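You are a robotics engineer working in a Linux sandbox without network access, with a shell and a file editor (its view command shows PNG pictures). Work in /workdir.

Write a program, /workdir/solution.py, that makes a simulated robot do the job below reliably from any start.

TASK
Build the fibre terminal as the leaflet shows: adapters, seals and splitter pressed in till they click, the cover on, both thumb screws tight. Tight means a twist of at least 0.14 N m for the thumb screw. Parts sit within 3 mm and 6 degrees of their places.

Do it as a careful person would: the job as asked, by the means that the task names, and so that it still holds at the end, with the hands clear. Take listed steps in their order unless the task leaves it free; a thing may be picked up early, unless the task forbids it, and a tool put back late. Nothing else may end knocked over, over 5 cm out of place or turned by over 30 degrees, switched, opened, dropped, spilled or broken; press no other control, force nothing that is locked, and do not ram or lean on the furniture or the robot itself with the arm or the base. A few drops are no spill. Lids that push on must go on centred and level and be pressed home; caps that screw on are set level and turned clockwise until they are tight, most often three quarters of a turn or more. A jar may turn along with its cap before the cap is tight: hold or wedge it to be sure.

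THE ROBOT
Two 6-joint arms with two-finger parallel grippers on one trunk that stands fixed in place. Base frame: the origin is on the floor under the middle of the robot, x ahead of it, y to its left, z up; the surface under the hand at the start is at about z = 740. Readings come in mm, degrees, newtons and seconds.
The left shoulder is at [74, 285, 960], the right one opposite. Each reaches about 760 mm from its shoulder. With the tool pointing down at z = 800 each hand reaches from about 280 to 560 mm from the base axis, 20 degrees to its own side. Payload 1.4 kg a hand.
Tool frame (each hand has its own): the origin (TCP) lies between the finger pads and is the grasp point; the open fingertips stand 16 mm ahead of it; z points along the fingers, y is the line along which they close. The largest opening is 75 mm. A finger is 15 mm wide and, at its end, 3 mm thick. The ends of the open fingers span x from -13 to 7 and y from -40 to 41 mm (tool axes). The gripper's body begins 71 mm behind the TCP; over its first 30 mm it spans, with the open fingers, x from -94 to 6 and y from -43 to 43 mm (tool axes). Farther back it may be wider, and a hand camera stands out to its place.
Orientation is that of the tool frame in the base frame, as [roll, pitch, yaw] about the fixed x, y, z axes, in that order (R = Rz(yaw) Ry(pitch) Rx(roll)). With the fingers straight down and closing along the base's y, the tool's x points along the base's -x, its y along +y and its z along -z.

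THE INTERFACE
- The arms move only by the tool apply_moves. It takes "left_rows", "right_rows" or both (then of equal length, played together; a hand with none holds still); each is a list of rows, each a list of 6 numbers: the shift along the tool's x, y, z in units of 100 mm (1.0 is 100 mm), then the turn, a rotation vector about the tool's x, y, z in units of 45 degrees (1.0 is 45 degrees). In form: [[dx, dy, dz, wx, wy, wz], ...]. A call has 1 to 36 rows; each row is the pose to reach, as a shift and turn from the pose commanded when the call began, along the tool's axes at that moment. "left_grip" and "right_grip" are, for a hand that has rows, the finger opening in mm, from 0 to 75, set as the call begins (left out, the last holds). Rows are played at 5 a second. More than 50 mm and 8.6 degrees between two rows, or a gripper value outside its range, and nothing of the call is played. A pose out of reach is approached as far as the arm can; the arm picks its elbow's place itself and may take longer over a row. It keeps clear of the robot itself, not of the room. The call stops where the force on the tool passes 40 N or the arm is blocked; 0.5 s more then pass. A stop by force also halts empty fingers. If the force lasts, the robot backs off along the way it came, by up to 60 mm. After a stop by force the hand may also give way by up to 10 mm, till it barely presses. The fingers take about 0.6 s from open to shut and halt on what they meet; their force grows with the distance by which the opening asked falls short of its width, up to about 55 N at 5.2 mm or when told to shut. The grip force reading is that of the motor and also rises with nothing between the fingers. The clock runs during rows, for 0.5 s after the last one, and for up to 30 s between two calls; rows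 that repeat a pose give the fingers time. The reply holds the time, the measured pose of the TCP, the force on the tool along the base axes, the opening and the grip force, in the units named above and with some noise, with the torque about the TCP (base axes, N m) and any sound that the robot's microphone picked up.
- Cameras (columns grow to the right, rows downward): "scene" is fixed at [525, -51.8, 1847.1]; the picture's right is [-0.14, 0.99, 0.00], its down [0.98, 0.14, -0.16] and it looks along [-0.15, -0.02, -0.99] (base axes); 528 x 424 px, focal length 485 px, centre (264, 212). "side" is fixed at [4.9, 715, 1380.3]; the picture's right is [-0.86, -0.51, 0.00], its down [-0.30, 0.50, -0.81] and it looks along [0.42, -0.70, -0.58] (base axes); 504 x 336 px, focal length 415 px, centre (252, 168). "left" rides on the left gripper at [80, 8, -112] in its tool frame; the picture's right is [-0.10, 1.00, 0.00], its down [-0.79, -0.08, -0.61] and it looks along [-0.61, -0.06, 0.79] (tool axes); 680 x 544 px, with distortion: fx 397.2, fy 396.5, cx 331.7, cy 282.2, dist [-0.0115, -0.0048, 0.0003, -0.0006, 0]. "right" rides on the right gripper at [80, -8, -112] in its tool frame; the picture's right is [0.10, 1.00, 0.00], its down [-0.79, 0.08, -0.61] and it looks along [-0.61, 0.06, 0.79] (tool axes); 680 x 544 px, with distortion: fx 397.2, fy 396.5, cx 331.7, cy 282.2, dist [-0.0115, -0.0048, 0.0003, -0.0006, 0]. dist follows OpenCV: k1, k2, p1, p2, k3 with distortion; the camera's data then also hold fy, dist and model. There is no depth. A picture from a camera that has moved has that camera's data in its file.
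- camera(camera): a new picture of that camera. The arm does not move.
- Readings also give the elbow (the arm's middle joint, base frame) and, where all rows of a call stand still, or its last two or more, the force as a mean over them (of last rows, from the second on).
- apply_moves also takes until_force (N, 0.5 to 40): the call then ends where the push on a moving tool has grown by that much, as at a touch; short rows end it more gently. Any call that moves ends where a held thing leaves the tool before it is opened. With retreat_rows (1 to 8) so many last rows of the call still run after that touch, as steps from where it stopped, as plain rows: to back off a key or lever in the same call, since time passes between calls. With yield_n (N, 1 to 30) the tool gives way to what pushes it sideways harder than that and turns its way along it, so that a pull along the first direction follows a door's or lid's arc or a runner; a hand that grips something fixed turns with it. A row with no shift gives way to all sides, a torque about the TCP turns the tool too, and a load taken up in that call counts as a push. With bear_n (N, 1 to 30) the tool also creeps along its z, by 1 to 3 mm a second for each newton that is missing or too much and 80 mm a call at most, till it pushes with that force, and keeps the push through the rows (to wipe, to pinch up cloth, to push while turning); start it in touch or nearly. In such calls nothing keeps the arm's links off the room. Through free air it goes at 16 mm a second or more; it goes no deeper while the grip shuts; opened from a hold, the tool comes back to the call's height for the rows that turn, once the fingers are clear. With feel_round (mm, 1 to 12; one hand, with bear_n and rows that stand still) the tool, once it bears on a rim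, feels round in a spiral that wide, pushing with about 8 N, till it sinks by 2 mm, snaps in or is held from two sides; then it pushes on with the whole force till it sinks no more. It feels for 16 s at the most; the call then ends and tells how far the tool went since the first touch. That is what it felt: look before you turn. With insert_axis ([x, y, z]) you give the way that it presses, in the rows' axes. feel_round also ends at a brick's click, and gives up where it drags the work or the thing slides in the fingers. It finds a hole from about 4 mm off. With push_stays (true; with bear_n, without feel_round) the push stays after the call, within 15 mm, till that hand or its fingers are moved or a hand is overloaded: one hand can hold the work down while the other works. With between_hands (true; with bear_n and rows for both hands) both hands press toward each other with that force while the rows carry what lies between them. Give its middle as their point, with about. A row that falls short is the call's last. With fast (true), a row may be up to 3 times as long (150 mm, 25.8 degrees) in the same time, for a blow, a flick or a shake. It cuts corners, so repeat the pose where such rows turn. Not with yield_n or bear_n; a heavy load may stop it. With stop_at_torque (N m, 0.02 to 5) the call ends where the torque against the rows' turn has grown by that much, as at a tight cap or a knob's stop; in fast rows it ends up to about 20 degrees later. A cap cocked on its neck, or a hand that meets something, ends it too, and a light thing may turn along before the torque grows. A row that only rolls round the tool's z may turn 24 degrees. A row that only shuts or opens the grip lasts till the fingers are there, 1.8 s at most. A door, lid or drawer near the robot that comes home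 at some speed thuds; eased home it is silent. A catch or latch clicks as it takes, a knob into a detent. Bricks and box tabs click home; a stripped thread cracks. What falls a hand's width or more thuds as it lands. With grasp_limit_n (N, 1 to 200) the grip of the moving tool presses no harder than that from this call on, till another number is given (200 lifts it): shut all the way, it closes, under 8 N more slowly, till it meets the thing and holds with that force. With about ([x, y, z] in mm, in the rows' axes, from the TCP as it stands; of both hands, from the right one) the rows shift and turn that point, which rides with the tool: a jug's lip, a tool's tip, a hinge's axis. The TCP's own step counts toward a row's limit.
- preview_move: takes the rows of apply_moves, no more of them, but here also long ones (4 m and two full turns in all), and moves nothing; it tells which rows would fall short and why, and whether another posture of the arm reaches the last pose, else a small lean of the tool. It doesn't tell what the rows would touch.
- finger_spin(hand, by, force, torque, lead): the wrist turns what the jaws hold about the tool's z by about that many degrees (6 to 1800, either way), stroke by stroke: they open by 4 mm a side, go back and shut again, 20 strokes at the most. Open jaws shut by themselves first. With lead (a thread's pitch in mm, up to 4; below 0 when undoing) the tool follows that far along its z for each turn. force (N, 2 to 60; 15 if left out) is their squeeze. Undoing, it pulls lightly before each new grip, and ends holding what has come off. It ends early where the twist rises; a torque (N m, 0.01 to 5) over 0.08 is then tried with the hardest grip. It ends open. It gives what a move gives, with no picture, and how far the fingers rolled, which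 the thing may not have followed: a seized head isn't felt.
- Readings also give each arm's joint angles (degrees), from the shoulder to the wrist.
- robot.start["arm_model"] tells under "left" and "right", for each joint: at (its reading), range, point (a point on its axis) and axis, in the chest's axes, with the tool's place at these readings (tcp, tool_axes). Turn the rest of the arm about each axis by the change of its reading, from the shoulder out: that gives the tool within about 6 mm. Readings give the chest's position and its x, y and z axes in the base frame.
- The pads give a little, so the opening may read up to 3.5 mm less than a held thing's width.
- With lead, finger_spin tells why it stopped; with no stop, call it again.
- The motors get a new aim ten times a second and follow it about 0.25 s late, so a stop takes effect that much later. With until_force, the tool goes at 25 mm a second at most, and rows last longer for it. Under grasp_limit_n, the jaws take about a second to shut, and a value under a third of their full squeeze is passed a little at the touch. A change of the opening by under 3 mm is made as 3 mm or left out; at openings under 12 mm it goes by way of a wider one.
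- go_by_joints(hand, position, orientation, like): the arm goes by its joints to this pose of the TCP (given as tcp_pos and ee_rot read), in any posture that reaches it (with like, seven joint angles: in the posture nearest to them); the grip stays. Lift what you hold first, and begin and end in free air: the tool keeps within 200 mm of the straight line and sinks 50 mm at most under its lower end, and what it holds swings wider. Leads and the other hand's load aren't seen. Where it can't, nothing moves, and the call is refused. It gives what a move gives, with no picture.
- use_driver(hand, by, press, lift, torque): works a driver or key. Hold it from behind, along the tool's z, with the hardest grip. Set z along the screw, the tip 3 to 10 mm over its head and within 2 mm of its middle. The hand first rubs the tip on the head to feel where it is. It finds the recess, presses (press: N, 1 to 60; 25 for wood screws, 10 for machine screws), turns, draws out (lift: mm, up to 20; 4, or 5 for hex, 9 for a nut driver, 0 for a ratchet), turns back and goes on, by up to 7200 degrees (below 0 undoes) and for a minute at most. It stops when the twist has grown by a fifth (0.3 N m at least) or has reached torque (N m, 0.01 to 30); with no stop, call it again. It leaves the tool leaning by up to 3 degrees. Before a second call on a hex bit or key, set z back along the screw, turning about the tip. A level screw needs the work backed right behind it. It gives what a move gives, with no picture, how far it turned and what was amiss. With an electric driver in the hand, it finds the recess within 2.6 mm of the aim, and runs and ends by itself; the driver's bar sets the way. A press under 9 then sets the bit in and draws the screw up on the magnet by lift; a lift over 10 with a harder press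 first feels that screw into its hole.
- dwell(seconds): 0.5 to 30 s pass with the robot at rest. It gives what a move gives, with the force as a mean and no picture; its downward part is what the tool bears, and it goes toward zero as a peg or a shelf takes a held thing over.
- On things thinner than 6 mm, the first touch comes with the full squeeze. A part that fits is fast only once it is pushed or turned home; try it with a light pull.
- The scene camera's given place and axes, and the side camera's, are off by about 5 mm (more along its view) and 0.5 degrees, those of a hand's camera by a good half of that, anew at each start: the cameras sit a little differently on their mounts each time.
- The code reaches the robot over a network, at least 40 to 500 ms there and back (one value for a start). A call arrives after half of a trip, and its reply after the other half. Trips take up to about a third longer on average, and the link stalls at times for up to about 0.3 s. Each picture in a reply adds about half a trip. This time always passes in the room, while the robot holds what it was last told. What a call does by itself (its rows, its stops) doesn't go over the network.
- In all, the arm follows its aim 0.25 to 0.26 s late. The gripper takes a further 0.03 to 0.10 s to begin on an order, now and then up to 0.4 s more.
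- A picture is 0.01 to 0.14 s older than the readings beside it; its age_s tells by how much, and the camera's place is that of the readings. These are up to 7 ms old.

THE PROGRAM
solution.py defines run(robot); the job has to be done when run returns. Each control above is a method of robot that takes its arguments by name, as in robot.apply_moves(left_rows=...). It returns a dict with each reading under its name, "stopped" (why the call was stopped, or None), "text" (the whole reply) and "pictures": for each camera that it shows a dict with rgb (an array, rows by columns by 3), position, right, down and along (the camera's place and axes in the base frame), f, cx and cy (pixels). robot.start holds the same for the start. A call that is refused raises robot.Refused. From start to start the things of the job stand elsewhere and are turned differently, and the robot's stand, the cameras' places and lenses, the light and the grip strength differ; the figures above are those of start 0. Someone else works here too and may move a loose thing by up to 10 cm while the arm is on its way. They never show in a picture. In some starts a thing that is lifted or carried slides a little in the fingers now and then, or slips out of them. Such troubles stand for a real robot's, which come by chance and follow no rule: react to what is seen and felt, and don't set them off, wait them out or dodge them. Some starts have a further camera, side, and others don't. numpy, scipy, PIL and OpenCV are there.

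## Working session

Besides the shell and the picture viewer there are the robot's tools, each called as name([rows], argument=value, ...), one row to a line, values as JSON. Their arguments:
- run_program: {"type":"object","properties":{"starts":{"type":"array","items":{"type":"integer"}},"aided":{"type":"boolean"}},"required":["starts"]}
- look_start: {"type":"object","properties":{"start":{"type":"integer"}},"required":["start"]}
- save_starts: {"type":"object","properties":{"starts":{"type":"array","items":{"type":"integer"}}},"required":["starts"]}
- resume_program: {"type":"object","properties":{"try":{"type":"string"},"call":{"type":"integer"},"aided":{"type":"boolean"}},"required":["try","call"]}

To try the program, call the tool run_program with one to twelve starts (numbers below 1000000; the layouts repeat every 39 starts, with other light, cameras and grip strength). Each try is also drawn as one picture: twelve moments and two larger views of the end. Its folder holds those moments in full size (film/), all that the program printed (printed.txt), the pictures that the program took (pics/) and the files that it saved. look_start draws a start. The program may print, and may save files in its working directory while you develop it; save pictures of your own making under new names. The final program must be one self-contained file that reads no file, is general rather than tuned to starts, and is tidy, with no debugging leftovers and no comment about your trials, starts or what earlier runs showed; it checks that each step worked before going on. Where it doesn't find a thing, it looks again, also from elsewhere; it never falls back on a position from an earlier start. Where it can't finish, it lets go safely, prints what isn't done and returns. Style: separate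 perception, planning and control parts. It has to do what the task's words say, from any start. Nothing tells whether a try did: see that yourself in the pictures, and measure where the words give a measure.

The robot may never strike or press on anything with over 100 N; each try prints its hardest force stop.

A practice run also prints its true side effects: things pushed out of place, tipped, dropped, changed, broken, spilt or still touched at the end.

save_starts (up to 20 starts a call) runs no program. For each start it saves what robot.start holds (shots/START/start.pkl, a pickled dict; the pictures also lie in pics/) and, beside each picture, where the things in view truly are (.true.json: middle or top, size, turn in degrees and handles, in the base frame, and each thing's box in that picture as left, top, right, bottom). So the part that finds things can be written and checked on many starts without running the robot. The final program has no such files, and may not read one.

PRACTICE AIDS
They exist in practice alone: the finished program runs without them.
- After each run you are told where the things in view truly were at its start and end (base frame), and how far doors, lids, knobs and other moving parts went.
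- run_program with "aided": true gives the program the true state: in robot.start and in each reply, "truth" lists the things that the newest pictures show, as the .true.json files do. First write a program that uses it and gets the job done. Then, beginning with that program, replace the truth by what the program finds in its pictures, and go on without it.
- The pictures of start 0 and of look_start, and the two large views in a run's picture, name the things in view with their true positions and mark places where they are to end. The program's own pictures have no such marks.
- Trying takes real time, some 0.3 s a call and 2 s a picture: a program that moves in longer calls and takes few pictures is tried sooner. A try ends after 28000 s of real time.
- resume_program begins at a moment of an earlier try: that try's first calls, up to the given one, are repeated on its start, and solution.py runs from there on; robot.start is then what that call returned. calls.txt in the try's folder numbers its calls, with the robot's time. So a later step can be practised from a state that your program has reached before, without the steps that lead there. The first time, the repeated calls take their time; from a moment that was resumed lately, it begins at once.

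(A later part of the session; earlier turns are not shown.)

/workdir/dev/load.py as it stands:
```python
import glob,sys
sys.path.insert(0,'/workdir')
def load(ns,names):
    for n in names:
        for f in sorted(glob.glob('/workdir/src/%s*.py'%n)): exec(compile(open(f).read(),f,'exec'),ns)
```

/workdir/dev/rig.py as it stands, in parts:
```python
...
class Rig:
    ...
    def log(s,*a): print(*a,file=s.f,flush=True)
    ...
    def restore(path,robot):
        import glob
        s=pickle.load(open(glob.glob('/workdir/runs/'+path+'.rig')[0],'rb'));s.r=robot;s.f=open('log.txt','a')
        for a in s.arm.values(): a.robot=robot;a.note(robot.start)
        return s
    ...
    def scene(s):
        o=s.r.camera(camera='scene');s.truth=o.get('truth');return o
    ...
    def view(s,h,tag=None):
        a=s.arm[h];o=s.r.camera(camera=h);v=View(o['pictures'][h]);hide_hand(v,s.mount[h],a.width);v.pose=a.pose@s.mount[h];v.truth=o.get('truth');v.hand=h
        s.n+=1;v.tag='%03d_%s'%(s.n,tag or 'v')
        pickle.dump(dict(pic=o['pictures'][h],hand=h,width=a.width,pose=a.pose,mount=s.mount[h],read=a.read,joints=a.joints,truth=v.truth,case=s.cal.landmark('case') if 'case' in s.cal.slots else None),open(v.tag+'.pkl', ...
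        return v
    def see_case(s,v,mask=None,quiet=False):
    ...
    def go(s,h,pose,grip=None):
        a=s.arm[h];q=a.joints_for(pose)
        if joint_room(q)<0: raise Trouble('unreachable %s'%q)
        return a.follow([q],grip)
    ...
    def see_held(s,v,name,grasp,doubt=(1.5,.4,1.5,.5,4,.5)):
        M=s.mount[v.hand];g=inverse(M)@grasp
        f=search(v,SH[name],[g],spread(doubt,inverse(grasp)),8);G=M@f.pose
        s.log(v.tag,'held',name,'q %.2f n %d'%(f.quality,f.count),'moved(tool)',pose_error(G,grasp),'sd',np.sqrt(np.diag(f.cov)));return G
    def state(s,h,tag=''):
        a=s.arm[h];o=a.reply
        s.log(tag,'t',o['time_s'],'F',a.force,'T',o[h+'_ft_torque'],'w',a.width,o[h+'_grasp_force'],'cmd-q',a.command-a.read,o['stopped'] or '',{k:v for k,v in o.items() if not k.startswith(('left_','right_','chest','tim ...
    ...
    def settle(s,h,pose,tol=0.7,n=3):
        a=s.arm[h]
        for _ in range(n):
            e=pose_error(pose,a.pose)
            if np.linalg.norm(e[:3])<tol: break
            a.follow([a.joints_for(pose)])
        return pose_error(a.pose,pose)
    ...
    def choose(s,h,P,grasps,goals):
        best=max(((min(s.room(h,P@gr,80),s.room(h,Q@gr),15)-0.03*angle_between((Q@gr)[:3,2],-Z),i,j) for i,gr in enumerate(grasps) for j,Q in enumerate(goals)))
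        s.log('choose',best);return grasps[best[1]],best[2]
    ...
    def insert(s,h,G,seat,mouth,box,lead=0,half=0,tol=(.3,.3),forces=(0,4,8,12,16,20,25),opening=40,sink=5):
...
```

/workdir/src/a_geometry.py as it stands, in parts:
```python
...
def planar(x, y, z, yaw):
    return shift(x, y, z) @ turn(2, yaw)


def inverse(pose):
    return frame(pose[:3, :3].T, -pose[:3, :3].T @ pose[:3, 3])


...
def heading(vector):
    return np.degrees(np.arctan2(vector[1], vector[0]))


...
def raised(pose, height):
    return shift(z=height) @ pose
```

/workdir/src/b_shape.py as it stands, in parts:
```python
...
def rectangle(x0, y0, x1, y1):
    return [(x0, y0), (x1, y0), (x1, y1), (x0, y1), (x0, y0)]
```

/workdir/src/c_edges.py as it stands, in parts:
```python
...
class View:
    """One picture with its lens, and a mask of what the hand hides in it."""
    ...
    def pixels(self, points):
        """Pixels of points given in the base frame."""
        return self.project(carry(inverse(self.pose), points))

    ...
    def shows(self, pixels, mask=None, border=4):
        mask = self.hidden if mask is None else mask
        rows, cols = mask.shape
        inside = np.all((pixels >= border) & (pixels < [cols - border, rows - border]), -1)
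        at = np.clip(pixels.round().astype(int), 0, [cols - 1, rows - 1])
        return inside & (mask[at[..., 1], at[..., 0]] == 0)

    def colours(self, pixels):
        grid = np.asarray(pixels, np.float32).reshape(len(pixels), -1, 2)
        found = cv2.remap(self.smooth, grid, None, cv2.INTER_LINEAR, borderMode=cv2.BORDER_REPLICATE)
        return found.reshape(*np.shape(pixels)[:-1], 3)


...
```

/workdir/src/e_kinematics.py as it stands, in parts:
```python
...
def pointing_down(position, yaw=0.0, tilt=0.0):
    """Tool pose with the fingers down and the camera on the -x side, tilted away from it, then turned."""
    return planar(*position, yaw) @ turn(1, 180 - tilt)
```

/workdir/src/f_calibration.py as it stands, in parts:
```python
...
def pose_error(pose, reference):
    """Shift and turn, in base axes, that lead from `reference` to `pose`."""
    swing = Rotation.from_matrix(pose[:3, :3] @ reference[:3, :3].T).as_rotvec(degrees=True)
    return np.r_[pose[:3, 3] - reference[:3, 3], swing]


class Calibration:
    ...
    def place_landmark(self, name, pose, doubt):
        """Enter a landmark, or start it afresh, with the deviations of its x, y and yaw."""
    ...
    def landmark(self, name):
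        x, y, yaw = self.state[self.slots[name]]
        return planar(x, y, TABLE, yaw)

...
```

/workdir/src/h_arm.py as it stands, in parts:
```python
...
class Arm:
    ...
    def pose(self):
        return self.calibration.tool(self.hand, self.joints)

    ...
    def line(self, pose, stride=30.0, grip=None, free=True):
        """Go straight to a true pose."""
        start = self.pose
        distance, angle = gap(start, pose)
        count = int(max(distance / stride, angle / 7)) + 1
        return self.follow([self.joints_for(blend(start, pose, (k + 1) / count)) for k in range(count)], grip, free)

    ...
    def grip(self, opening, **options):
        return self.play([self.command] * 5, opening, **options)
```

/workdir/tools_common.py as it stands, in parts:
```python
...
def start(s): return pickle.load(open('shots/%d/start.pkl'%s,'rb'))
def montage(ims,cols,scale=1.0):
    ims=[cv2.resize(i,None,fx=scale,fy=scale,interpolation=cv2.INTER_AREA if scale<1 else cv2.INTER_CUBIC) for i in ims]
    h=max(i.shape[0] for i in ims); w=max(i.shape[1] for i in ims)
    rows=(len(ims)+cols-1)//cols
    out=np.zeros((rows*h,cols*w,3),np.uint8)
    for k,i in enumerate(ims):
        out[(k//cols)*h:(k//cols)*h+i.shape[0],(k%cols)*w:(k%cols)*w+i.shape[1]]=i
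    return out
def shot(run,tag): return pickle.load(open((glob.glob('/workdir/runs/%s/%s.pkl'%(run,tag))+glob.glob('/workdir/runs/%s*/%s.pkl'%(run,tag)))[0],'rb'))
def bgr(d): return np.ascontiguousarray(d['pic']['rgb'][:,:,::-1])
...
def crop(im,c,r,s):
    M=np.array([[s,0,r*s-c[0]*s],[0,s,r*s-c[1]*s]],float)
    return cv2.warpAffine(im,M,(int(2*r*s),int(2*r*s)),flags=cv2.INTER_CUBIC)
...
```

```bash
cd /workdir && cut -c1-150 runs/028_start12/log.txt | tail -34
```

```text
061_over thumb screw q [0.96] moved [ 2.21  1.2   0.01  0.16  0.04 -5.02]
S [-69.39   2.1   42.01  -0.05   0.15  -5.02]
  55 T 0.29 lag7 -2.45  
  50 T 0.49 lag7 -2.95  
  45 T 0.3 lag7 -2.78  
  40 T 0.41 lag7 -2.36  
[([425.0, 38.0, 787.0], -96.0), ([432.0, 106.0, 783.0], -42.0)]
  35 T 0.2 lag7 -2.08  
  30 T 0.16 lag7 -1.42  
  25 T 0.09 lag7 -0.98  
  20 T 0.17 lag7 -1.49  
[([425.0, 39.0, 787.0], -96.0), ([432.0, 106.0, 783.0], -43.0)]
  15 T 0.36 lag7 -2.68  
  10 T 0.43 lag7 -3.39  
  5 T 0.44 lag7 -3.47  
  0 T 0.39 lag7 -3.31  
[([425.0, 39.0, 787.0], -96.0), ([432.0, 107.0, 783.0], -52.0)]
  -5 T 0.42 lag7 -2.80  
  -10 T 0.33 lag7 -2.77  
  -15 T 0.21 lag7 -2.12  
  -20 T 0.18 lag7 -1.55  
[([425.0, 39.0, 787.0], -97.0), ([432.0, 107.0, 783.0], -57.0)]
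  -25 T 0.13 lag7 -0.93  
  -30 T 0.26 lag7 -1.55  
  -35 T 0.37 lag7 -3.11  
  -40 T 0.43 lag7 -3.25  
[([425.0, 39.0, 787.0], -97.0), ([432.0, 107.0, 783.0], -60.0)]
  -45 T 0.39 lag7 -3.44  
  -50 T 0.35 lag7 -2.97  
  -55 T 0.35 lag7 -2.79  
  -60 T 0.35 lag7 -1.89  
[([425.0, 39.0, 787.0], -97.0), ([433.0, 107.0, 783.0], -65.0)]
```

```bash
cd /workdir
cat > solution.py <<'E'
import sys,traceback; sys.path.insert(0,'/workdir/dev')
from rig import *
def run(robot):
    h='left';g=Rig.restore('021_start12/s2',robot);a=g.arm[h];C=lambda:g.cal.landmark('case')
    def main():
        P=C();grs=[pointing_down((-93.5,0,14+16),y,0) for y in (90,-90)];goals=[planar(495,45,740,heading(P[:3,0])+d) for d in (55,-55)]
        gr,j=g.choose(h,P,grs,goals);T=P@gr
        g.go(h,raised(a.pose,max(0,850-a.pose[2,3])));g.go(h,raised(T,70),20);a.line(raised(T,35));g.see_case(g.view(h,'wall'));T=C()@gr;a.line(T,10);g.settle(h,T);a.grip(0,grasp_limit_n=200);g.state(h,'closed')
        G=inverse(a.pose)@C();a.line(raised(T,45),10);g.state(h,'lifted');v=g.view(h,'lifted');g.log([t for t in v.truth if 'case' in t['name']],pose_error(a.pose,raised(T,45)))
        G=g.see_held(v,'terminal case',G,(2,1,2,2,2,2));T=goals[j]@inverse(G)
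        a.line(raised(T,45));a.line(raised(T,8),10);a.line(raised(T,-3),4,free=False);g.state(h,'down');a.grip(20);a.line(raised(a.pose,50),10)
        g.cal.place_landmark('case',goals[j],(4,4,2));g.see_case(g.view(h,'after'));g.go(h,pointing_down((330,400,930)))
    try: main()
    except Exception: g.log(traceback.format_exc()[-400:])
E
```

```text
(no output)
```

resume_program(try="021_start12", call=30, aided=true)

```text
start 12: the program ran to its end; ended at 68 s after 16 calls; force stops 0; side effects: none; picture: runs/029_start12/film.png
truly, at the start (base frame, mm): terminal case middle [425.0, 37.0, 758.0], turned -95.0 degrees; slack spool middle [566.0, -94.0, 749.0], turned 178.0 degrees; desiccant capsule middle [453.0, -148.0, 749.0], turned -147.0 degrees; splice deck middle [301.0, 242.0, 746.0], turned -90.0 degrees; terminal cover middle [476.0, 303.0, 757.0], turned 0.0 degrees; flanged adapter middle [492.0, -355.0, 745.0], turned 98.0 degrees; flanged adapter middle [252.0, -175.0, 745.0], turned -89.0 degrees; flanged adapter middle [300.0, -251.0, 745.0], turned 66.0 degrees; flanged adapter middle [355.0, -128.0, 745.0], turned -98.0 degrees; cable seal middle [340.0, -341.0, 746.0], turned -86.0 degrees; cable seal middle [371.0, -197.0, 746.0], turned -87.0 degrees; splitter cassette middle [423.0, -367.0, 748.0], turned 165.0 degrees; thumb screw middle [279.0, 102.0, 750.0], turned -55.0 degrees; thumb screw middle [240.0, 222.0, 750.0], turned -20.0 degrees; screw holder middle [280.0, 10.0, 749.0], turned -90.0 degrees
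truly, at the end (base frame, mm): terminal case middle [494.0, 47.0, 758.0], turned -40.0 degrees; slack spool middle [566.0, -94.0, 749.0], turned 178.0 degrees; desiccant capsule middle [453.0, -148.0, 749.0], turned -147.0 degrees; splice deck middle [301.0, 242.0, 746.0], turned -90.0 degrees; terminal cover middle [476.0, 303.0, 757.0], turned 0.0 degrees; flanged adapter middle [492.0, -355.0, 745.0], turned 98.0 degrees; flanged adapter middle [252.0, -175.0, 745.0], turned -89.0 degrees; flanged adapter middle [300.0, -251.0, 745.0], turned 66.0 degrees; flanged adapter middle [355.0, -128.0, 745.0], turned -98.0 degrees; cable seal middle [340.0, -341.0, 746.0], turned -86.0 degrees; cable seal middle [371.0, -197.0, 746.0], turned -87.0 degrees; splitter cassette middle [423.0, -367.0, 748.0], turned 165.0 degrees; thumb screw middle [279.0, 102.0, 750.0], turned -55.0 degrees; thumb screw middle [240.0, 222.0, 750.0], turned -20.0 degrees; screw holder middle [280.0, 10.0, 749.0], turned -90.0 degrees
```

```bash
cd /workdir && cut -c1-250 runs/029_start12/log.txt | tail -34
```

```text
choose (np.float64(15.0), 0, 0)
011_wall case q 0.75 n 477 doubt 1.2 innov [ 0.29 -0.27  0.75  0.09  0.04  0.04] case [424.51  36.2  -94.84]
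closed t 52.6 F [-1.   0.3  0.8] T [0.03, -0.04, -0.01] w 2.8 55.3 cmd-q [-0.51  0.73 -1.01  0.96 -0.05 -0.26]  {"left joints allow a turn about the tool's z of": [140.0, -100.0]}
lifted t 54.6 F [ 3.1 -1.3 -2.8] T [0.15, -0.03, 0.01] w 2.8 55.6 cmd-q [-0.57 -0.73 -1.18  1.17 -0.88 -0.57]  {"left joints allow a turn about the tool's z of": [140.0, -100.0]}
[{'name': 'terminal case', 'centre': [424.0, 40.0, 796.0], 'size': [190.0, 140.0, 37.0], 'yaw': -95.0, 'tilt': 1, 'foot_top_z': [775.0, 816.0]}] [-0.83  1.4  -5.87  0.61  0.32  0.05]
012_lifted held terminal case q 0.68 n 360 moved(tool) [-0.    0.33  1.02 -0.23 -0.15 -0.12] sd [0.12 0.12 0.15 0.12 0.12 0.06]
down t 60.7 F [-0.2  0.6  1.8] T [0.18, -0.31, 0.03] w 2.8 55.5 cmd-q [-0.61  0.47 -0.3  -0.58 -1.08 -0.05]  {"left joints allow a turn about the tool's z of": [200.0, -40.0]}
013_after case q 0.78 n 549 doubt 6.8 innov [ 0.54 -0.52  0.73 -0.14  0.07 -0.  ] case [494.16  45.93 -39.95]
```

```bash
cd /workdir
python3 - <<'E'
from tools_common import *
ims=[start(s)['pictures']['scene']['rgb'][:,:,::-1] for s in (1,8,19,25,33,38)]
cv2.imwrite('tmp/a.png',montage(ims,3,1.15))
for s in range(0,40,1):
    p=start(s)['pictures'];q=p['scene'];print(s,np.round(q['position']),q['f'],q['rgb'].shape[:2],'side' in p,end=' | ' if s%2==0 else '\n')
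E
```

```text
0 [ 525.  -52. 1847.] 485.4 (424, 528) True | 1 [ 226. -127. 1855.] 475.8 (424, 528) True
2 [ 709.  -82. 1806.] 489.2 (424, 528) True | 3 [ 260.  -23. 1873.] 484.4 (424, 528) True
4 [  87. -109. 1805.] 472.8 (424, 528) True | 5 [ 291. -215. 1848.] 450.9 (424, 528) True
6 [ 750.   71. 1797.] 472.2 (424, 528) True | 7 [ 151.  166. 1806.] 573.5 (424, 528) True
8 [  53.  -42. 2156.] 582.5 (424, 528) True | 9 [ 586.  -59. 1807.] 497.5 (424, 528) True
10 [ 746. -123. 1807.] 473.0 (424, 528) True | 11 [ 409. -621. 1666.] 472.0 (424, 528) True
12 [  -3.   14. 1775.] 582.5 (424, 528) True | 13 [ 404. -294. 2200.] 582.5 (424, 528) True
14 [ 682.  -84. 1752.] 443.2 (424, 528) True | 15 [ 266. -191. 1849.] 482.1 (424, 528) True
16 [  49. -164. 2191.] 582.5 (424, 528) True | 17 [ 263.  -56. 1824.] 529.3 (424, 528) True
18 [  119. -1018.  1693.] 582.5 (424, 528) True | 19 [ -44.  -66. 1830.] 582.5 (424, 528) True
20 [ 126. -168. 1824.] 513.3 (424, 528) True | 21 [ 203.  -76. 1825.] 445.2 (424, 528) True
22 [ 192. -263. 1836.] 523.0 (424, 528) True | 23 [ 360. -277. 1807.] 434.8 (424, 528) True
24 [ 813.  -26. 1795.] 460.7 (424, 528) True | 25 [ 247.  151. 1834.] 496.1 (424, 528) True
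26 [ 213. -273. 1846.] 505.8 (424, 528) True | 27 [ 704.   84. 2199.] 540.3 (424, 528) True
28 [ 812.  -15. 1762.] 482.5 (424, 528) True | 29 [ 267.  -42. 1841.] 554.5 (424, 528) True
30 [ 280.   16. 2222.] 567.8 (424, 528) True | 31 [ 672.  -47. 1741.] 507.8 (424, 528) True
32 [ 470. -135. 1927.] 437.0 (424, 528) True | 33 [ 322.  291. 1833.] 462.7 (424, 528) True
34 [ 206. -153. 1801.] 511.4 (424, 528) True | 35 [ 244.  -74. 1831.] 487.4 (424, 528) True
36 [ 434.  111. 1950.] 475.4 (424, 528) True | 37 [ 770. -129. 2170.] 582.5 (424, 528) True
38 [   6.  -98. 2188.] 582.5 (424, 528) True | 39 [ 117.   40. 1834.] 440.1 (424, 528) True
```

View /workdir/tmp/a.png

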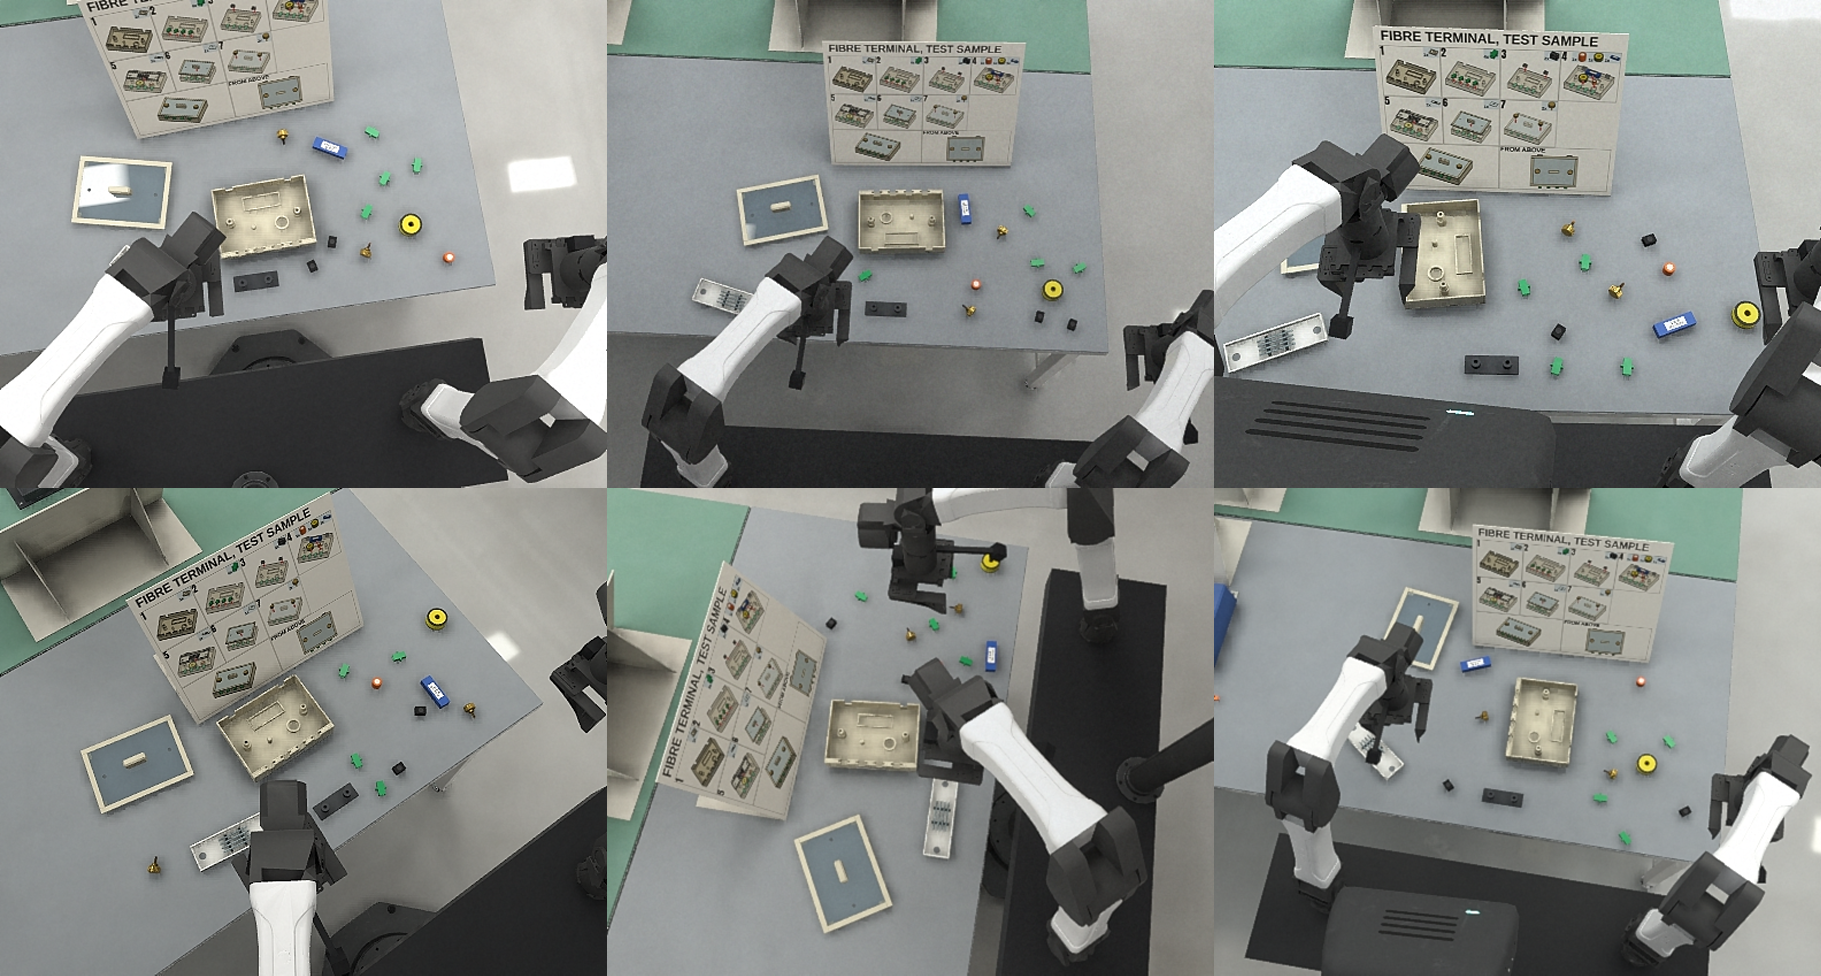

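```bash
cd /workdir
ls runs/00[1-5]*/ | head -70; ls tmp | tr '\n' ' '
```

```text
runs/002_start1/:
pics

runs/004_start0/:
calls.txt
film
film.png
pics
printed.txt
solution.py

runs/005_start0/:
calls.txt
film
film.png
leaf0.pkl
leaf1.pkl
leaf2.pkl
leaf3.pkl
leaf4.pkl
leaf5.pkl
leaf6.pkl
leaf7.pkl
leaf8.pkl
leaf9.pkl
pics
printed.txt
solution.py
a.png a1.py a2.py a3.py armdata.pkl b.png b1.py b2.py c1.py c2.py c3.py c4.py c5.py caseP.pkl caseitems.pkl casepose.pkl f1.py f2.py f3.py k.py k2.py l1.py m0.png m1.py m12.png m2.py m24.png m36.png mounts.pkl p1.py p2.py p3.py p4.py s1.py s2.py self.pkl v1.py v2.py v3.py w1.py 
```

```bash
cd /workdir && python3 - <<'E'
from tools_common import *
ims=[bgr(shot('005_start0','leaf%d'%k)) for k in range(10)]
cv2.imwrite('tmp/a.png',montage(ims,5,0.4))
E
```

```text
(no output)
```

View /workdir/tmp/a.png

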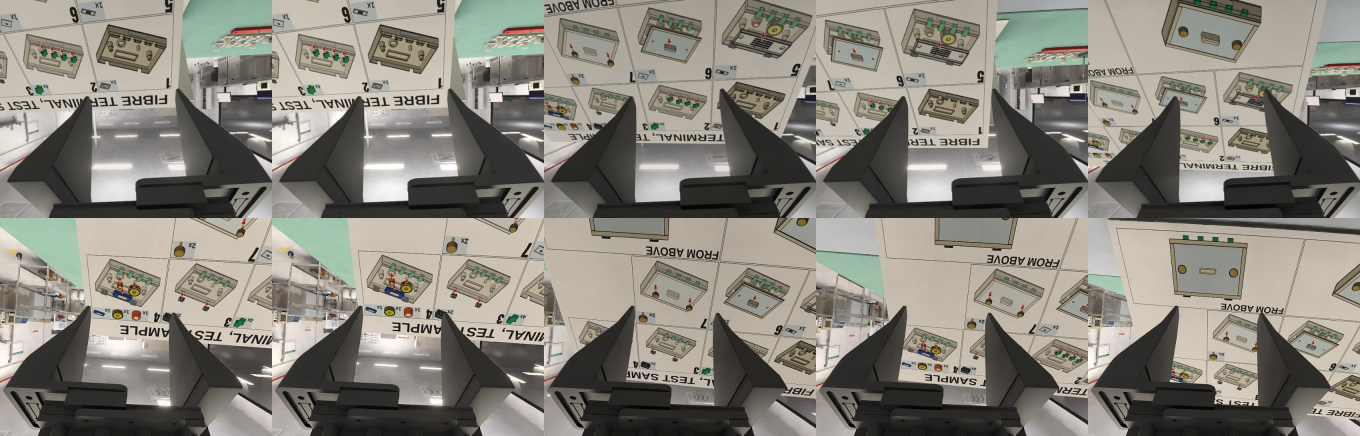

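```bash
cd /workdir && python3 - <<'E'
from tools_common import *
a=bgr(shot('005_start0','leaf5'))[::-1,::-1];b=bgr(shot('005_start0','leaf6'))[::-1,::-1];c=bgr(shot('005_start0','leaf9'))[::-1,::-1]
cv2.imwrite('tmp/a.png',montage([crop(np.ascontiguousarray(a),(365,380),115,3),crop(np.ascontiguousarray(c),(385,440),115,3)],2))
E
```

```text
(no output)
```

View /workdir/tmp/a.png

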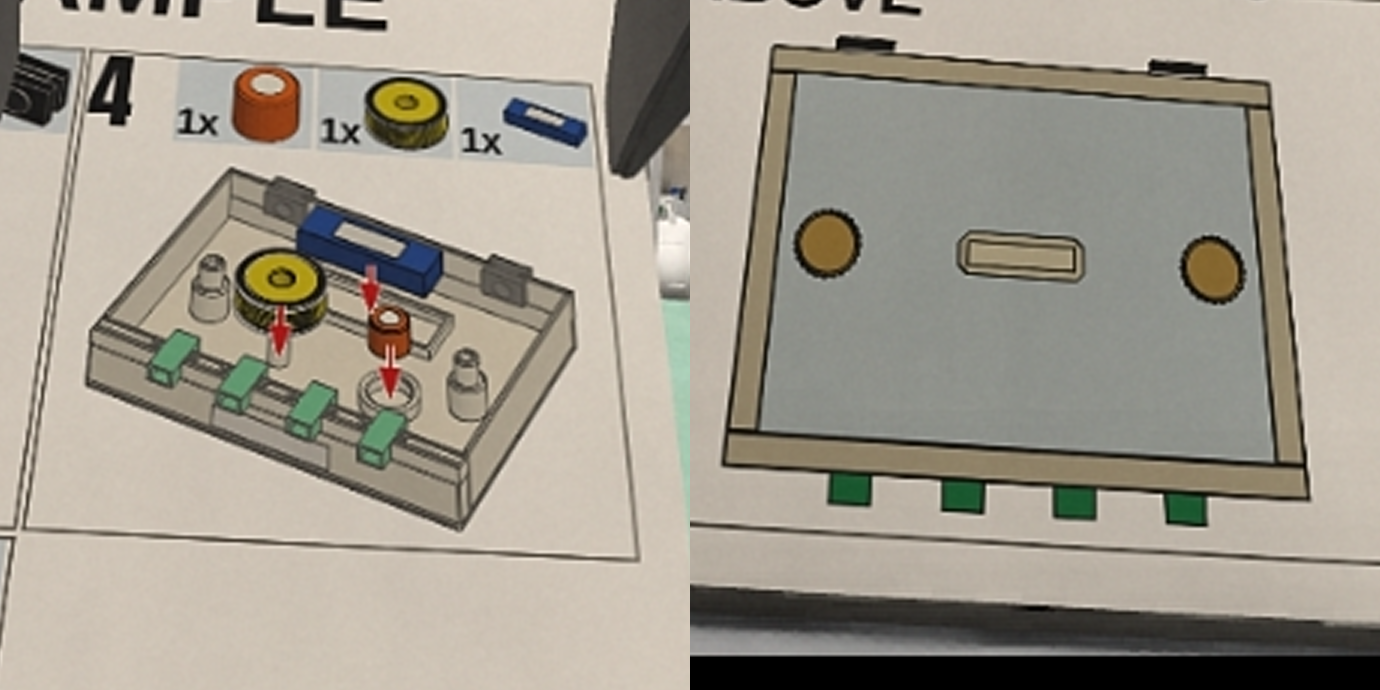

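```bash
cd /workdir; cat > tmp/d1.py <<'E'
import sys;sys.path.insert(0,'/workdir/dev')
from load import load; load(globals(),['a_','b_','c_','d_'])
from tools_common import *
np.set_printoptions(linewidth=200,suppress=True,precision=2)
C={};tabs=[];crops={}
for s in range(40):
    st=start(s)
    for cam in ('scene','left','right'):
        v=View(st['pictures'][cam]);T=json.load(open(glob.glob('shots/%d/pics/*%s.true.json'%(s,cam))[0]))['things']
        g=np.stack(np.meshgrid(np.arange(380,600,10.),np.arange(-420,420,10.),740.),-1).reshape(-1,3);px=v.pixels(g);px=px[v.shows(px)]
        if len(px)<50: continue
        c=v.colours(px);ok=(c[:,2]/c[:,0]>0.96)&(c[:,2]/c[:,0]<1.25)&(c[:,1]>90)&(c[:,1]<200)
        if ok.sum()<30: continue
        tab=np.median(c[ok],0);tabs.append([*tab,tab[0]/tab[1],tab[2]/tab[1]])
        for t in T:
            b=[x for k,x in t.items() if 'box' in k][0];x0,y0,x1,y1=map(int,b)
            if x0<0 or y0<0: continue
            p=v.smooth[y0:y1+1,x0:x1+1].reshape(-1,3)
            if len(p)<10: continue
            r=np.log((p+4)/(tab+4));f=np.c_[r[:,0]-r[:,1],r[:,2]-r[:,1],r[:,1]]
            C.setdefault(t['name'],[]).append(f[np.random.permutation(len(f))[:300]])
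tabs=np.array(tabs);print(tabs.min(0),tabs.max(0),np.median(tabs,0))
ims=[]
for n,L in C.items():
    f=np.concatenate(L);H=np.histogram2d(f[:,1],f[:,0],bins=150,range=[[-2,1],[-1.75,1.25]])[0];H2=np.histogram2d(f[:,2],f[:,1],bins=150,range=[[-2.2,0.8],[-2,1]])[0]
    im=np.vstack([H,H2]);im=(255-np.clip(np.log1p(im)*60,0,255)).astype(np.uint8);im=cv2.cvtColor(cv2.resize(im,None,fx=1.6,fy=1.6),cv2.COLOR_GRAY2BGR)
    for k in np.arange(-2,1.3,.5):
        c=(0,0,255) if k==0 else (255,180,180)
        cv2.line(im,(int((k+1.75)*80),0),(int((k+1.75)*80),239),c);cv2.line(im,(0,int((k+2)*80)),(240,int((k+2)*80)),c) if k<1 else 0
        cv2.line(im,(int((k+2)*80),240),(int((k+2)*80),480),c);cv2.line(im,(0,240+int((k+2.2)*80)),(240,240+int((k+2.2)*80)),c)
    cv2.putText(im,n,(3,12),0,.45,(0,100,0));cv2.rectangle(im,(0,0),(239,479),0);ims.append(im)
cv2.imwrite('tmp/a.png',montage(ims,6))
E
python3 tmp/d1.py
```

```text
Traceback (most recent call last):
  File "/workdir/tmp/d1.py", line 16, in <module>
    b=[x for k,x in t.items() if 'box' in k][0];x0,y0,x1,y1=map(int,b)
      ~~~~~~~~~~~~~~~~~~~~~~~~~~~~~~~~~~~~~~^^^
IndexError: list index out of range
```

View /workdir/tmp/a.png

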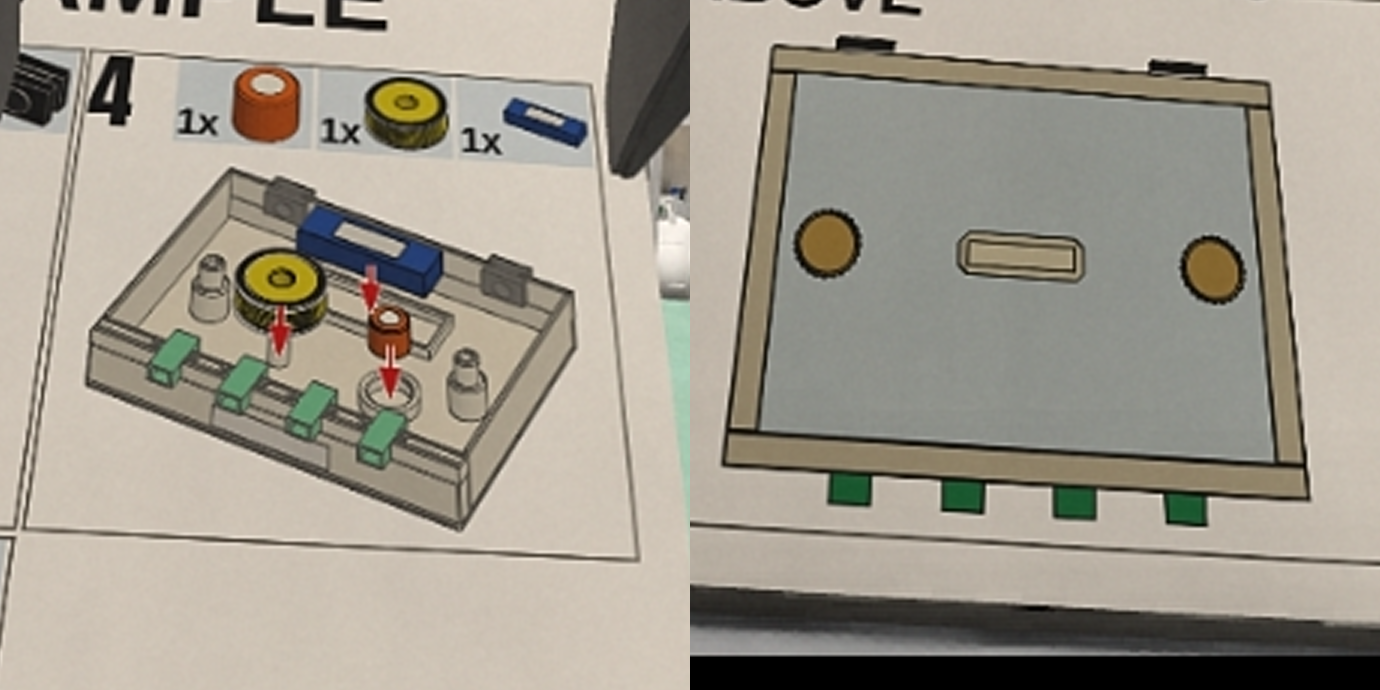

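```bash
cd /workdir && python3 -c "
import json,glob
d=json.load(open(glob.glob('shots/0/pics/*scene.true.json')[0]));print({k:(str(v)[:300]) for k,v in d.items()})"
```

```text
{'time_s': '0.0', 'things': "[{'name': 'terminal case', 'centre': [476.0, -23.0, 758.0], 'size': [190.0, 140.0, 37.0], 'yaw': 175.0, 'tilt': 0, 'foot_top_z': [740.0, 777.0], 'box': [244, 216, 325, 316]}, {'name': 'slack spool', 'centre': [583.0, -327.0, 749.0], 'size': [43.0, 43.0, 18.0], 'yaw': 158.0, 'tilt': 0, 'foot_top_z': "}
```

```bash
cd /workdir && sed -i "s/b=\[x for k,x in t.items() if 'box' in k\]\[0\];/b=t.get('box',[-1]*4);/" tmp/d1.py && python3 tmp/d1.py
```

```text
[112.25 118.07 117.07   0.91   0.97] [193.32 193.96 199.96   1.03   1.07] [164.94 168.21 171.83   0.98   1.01]
```

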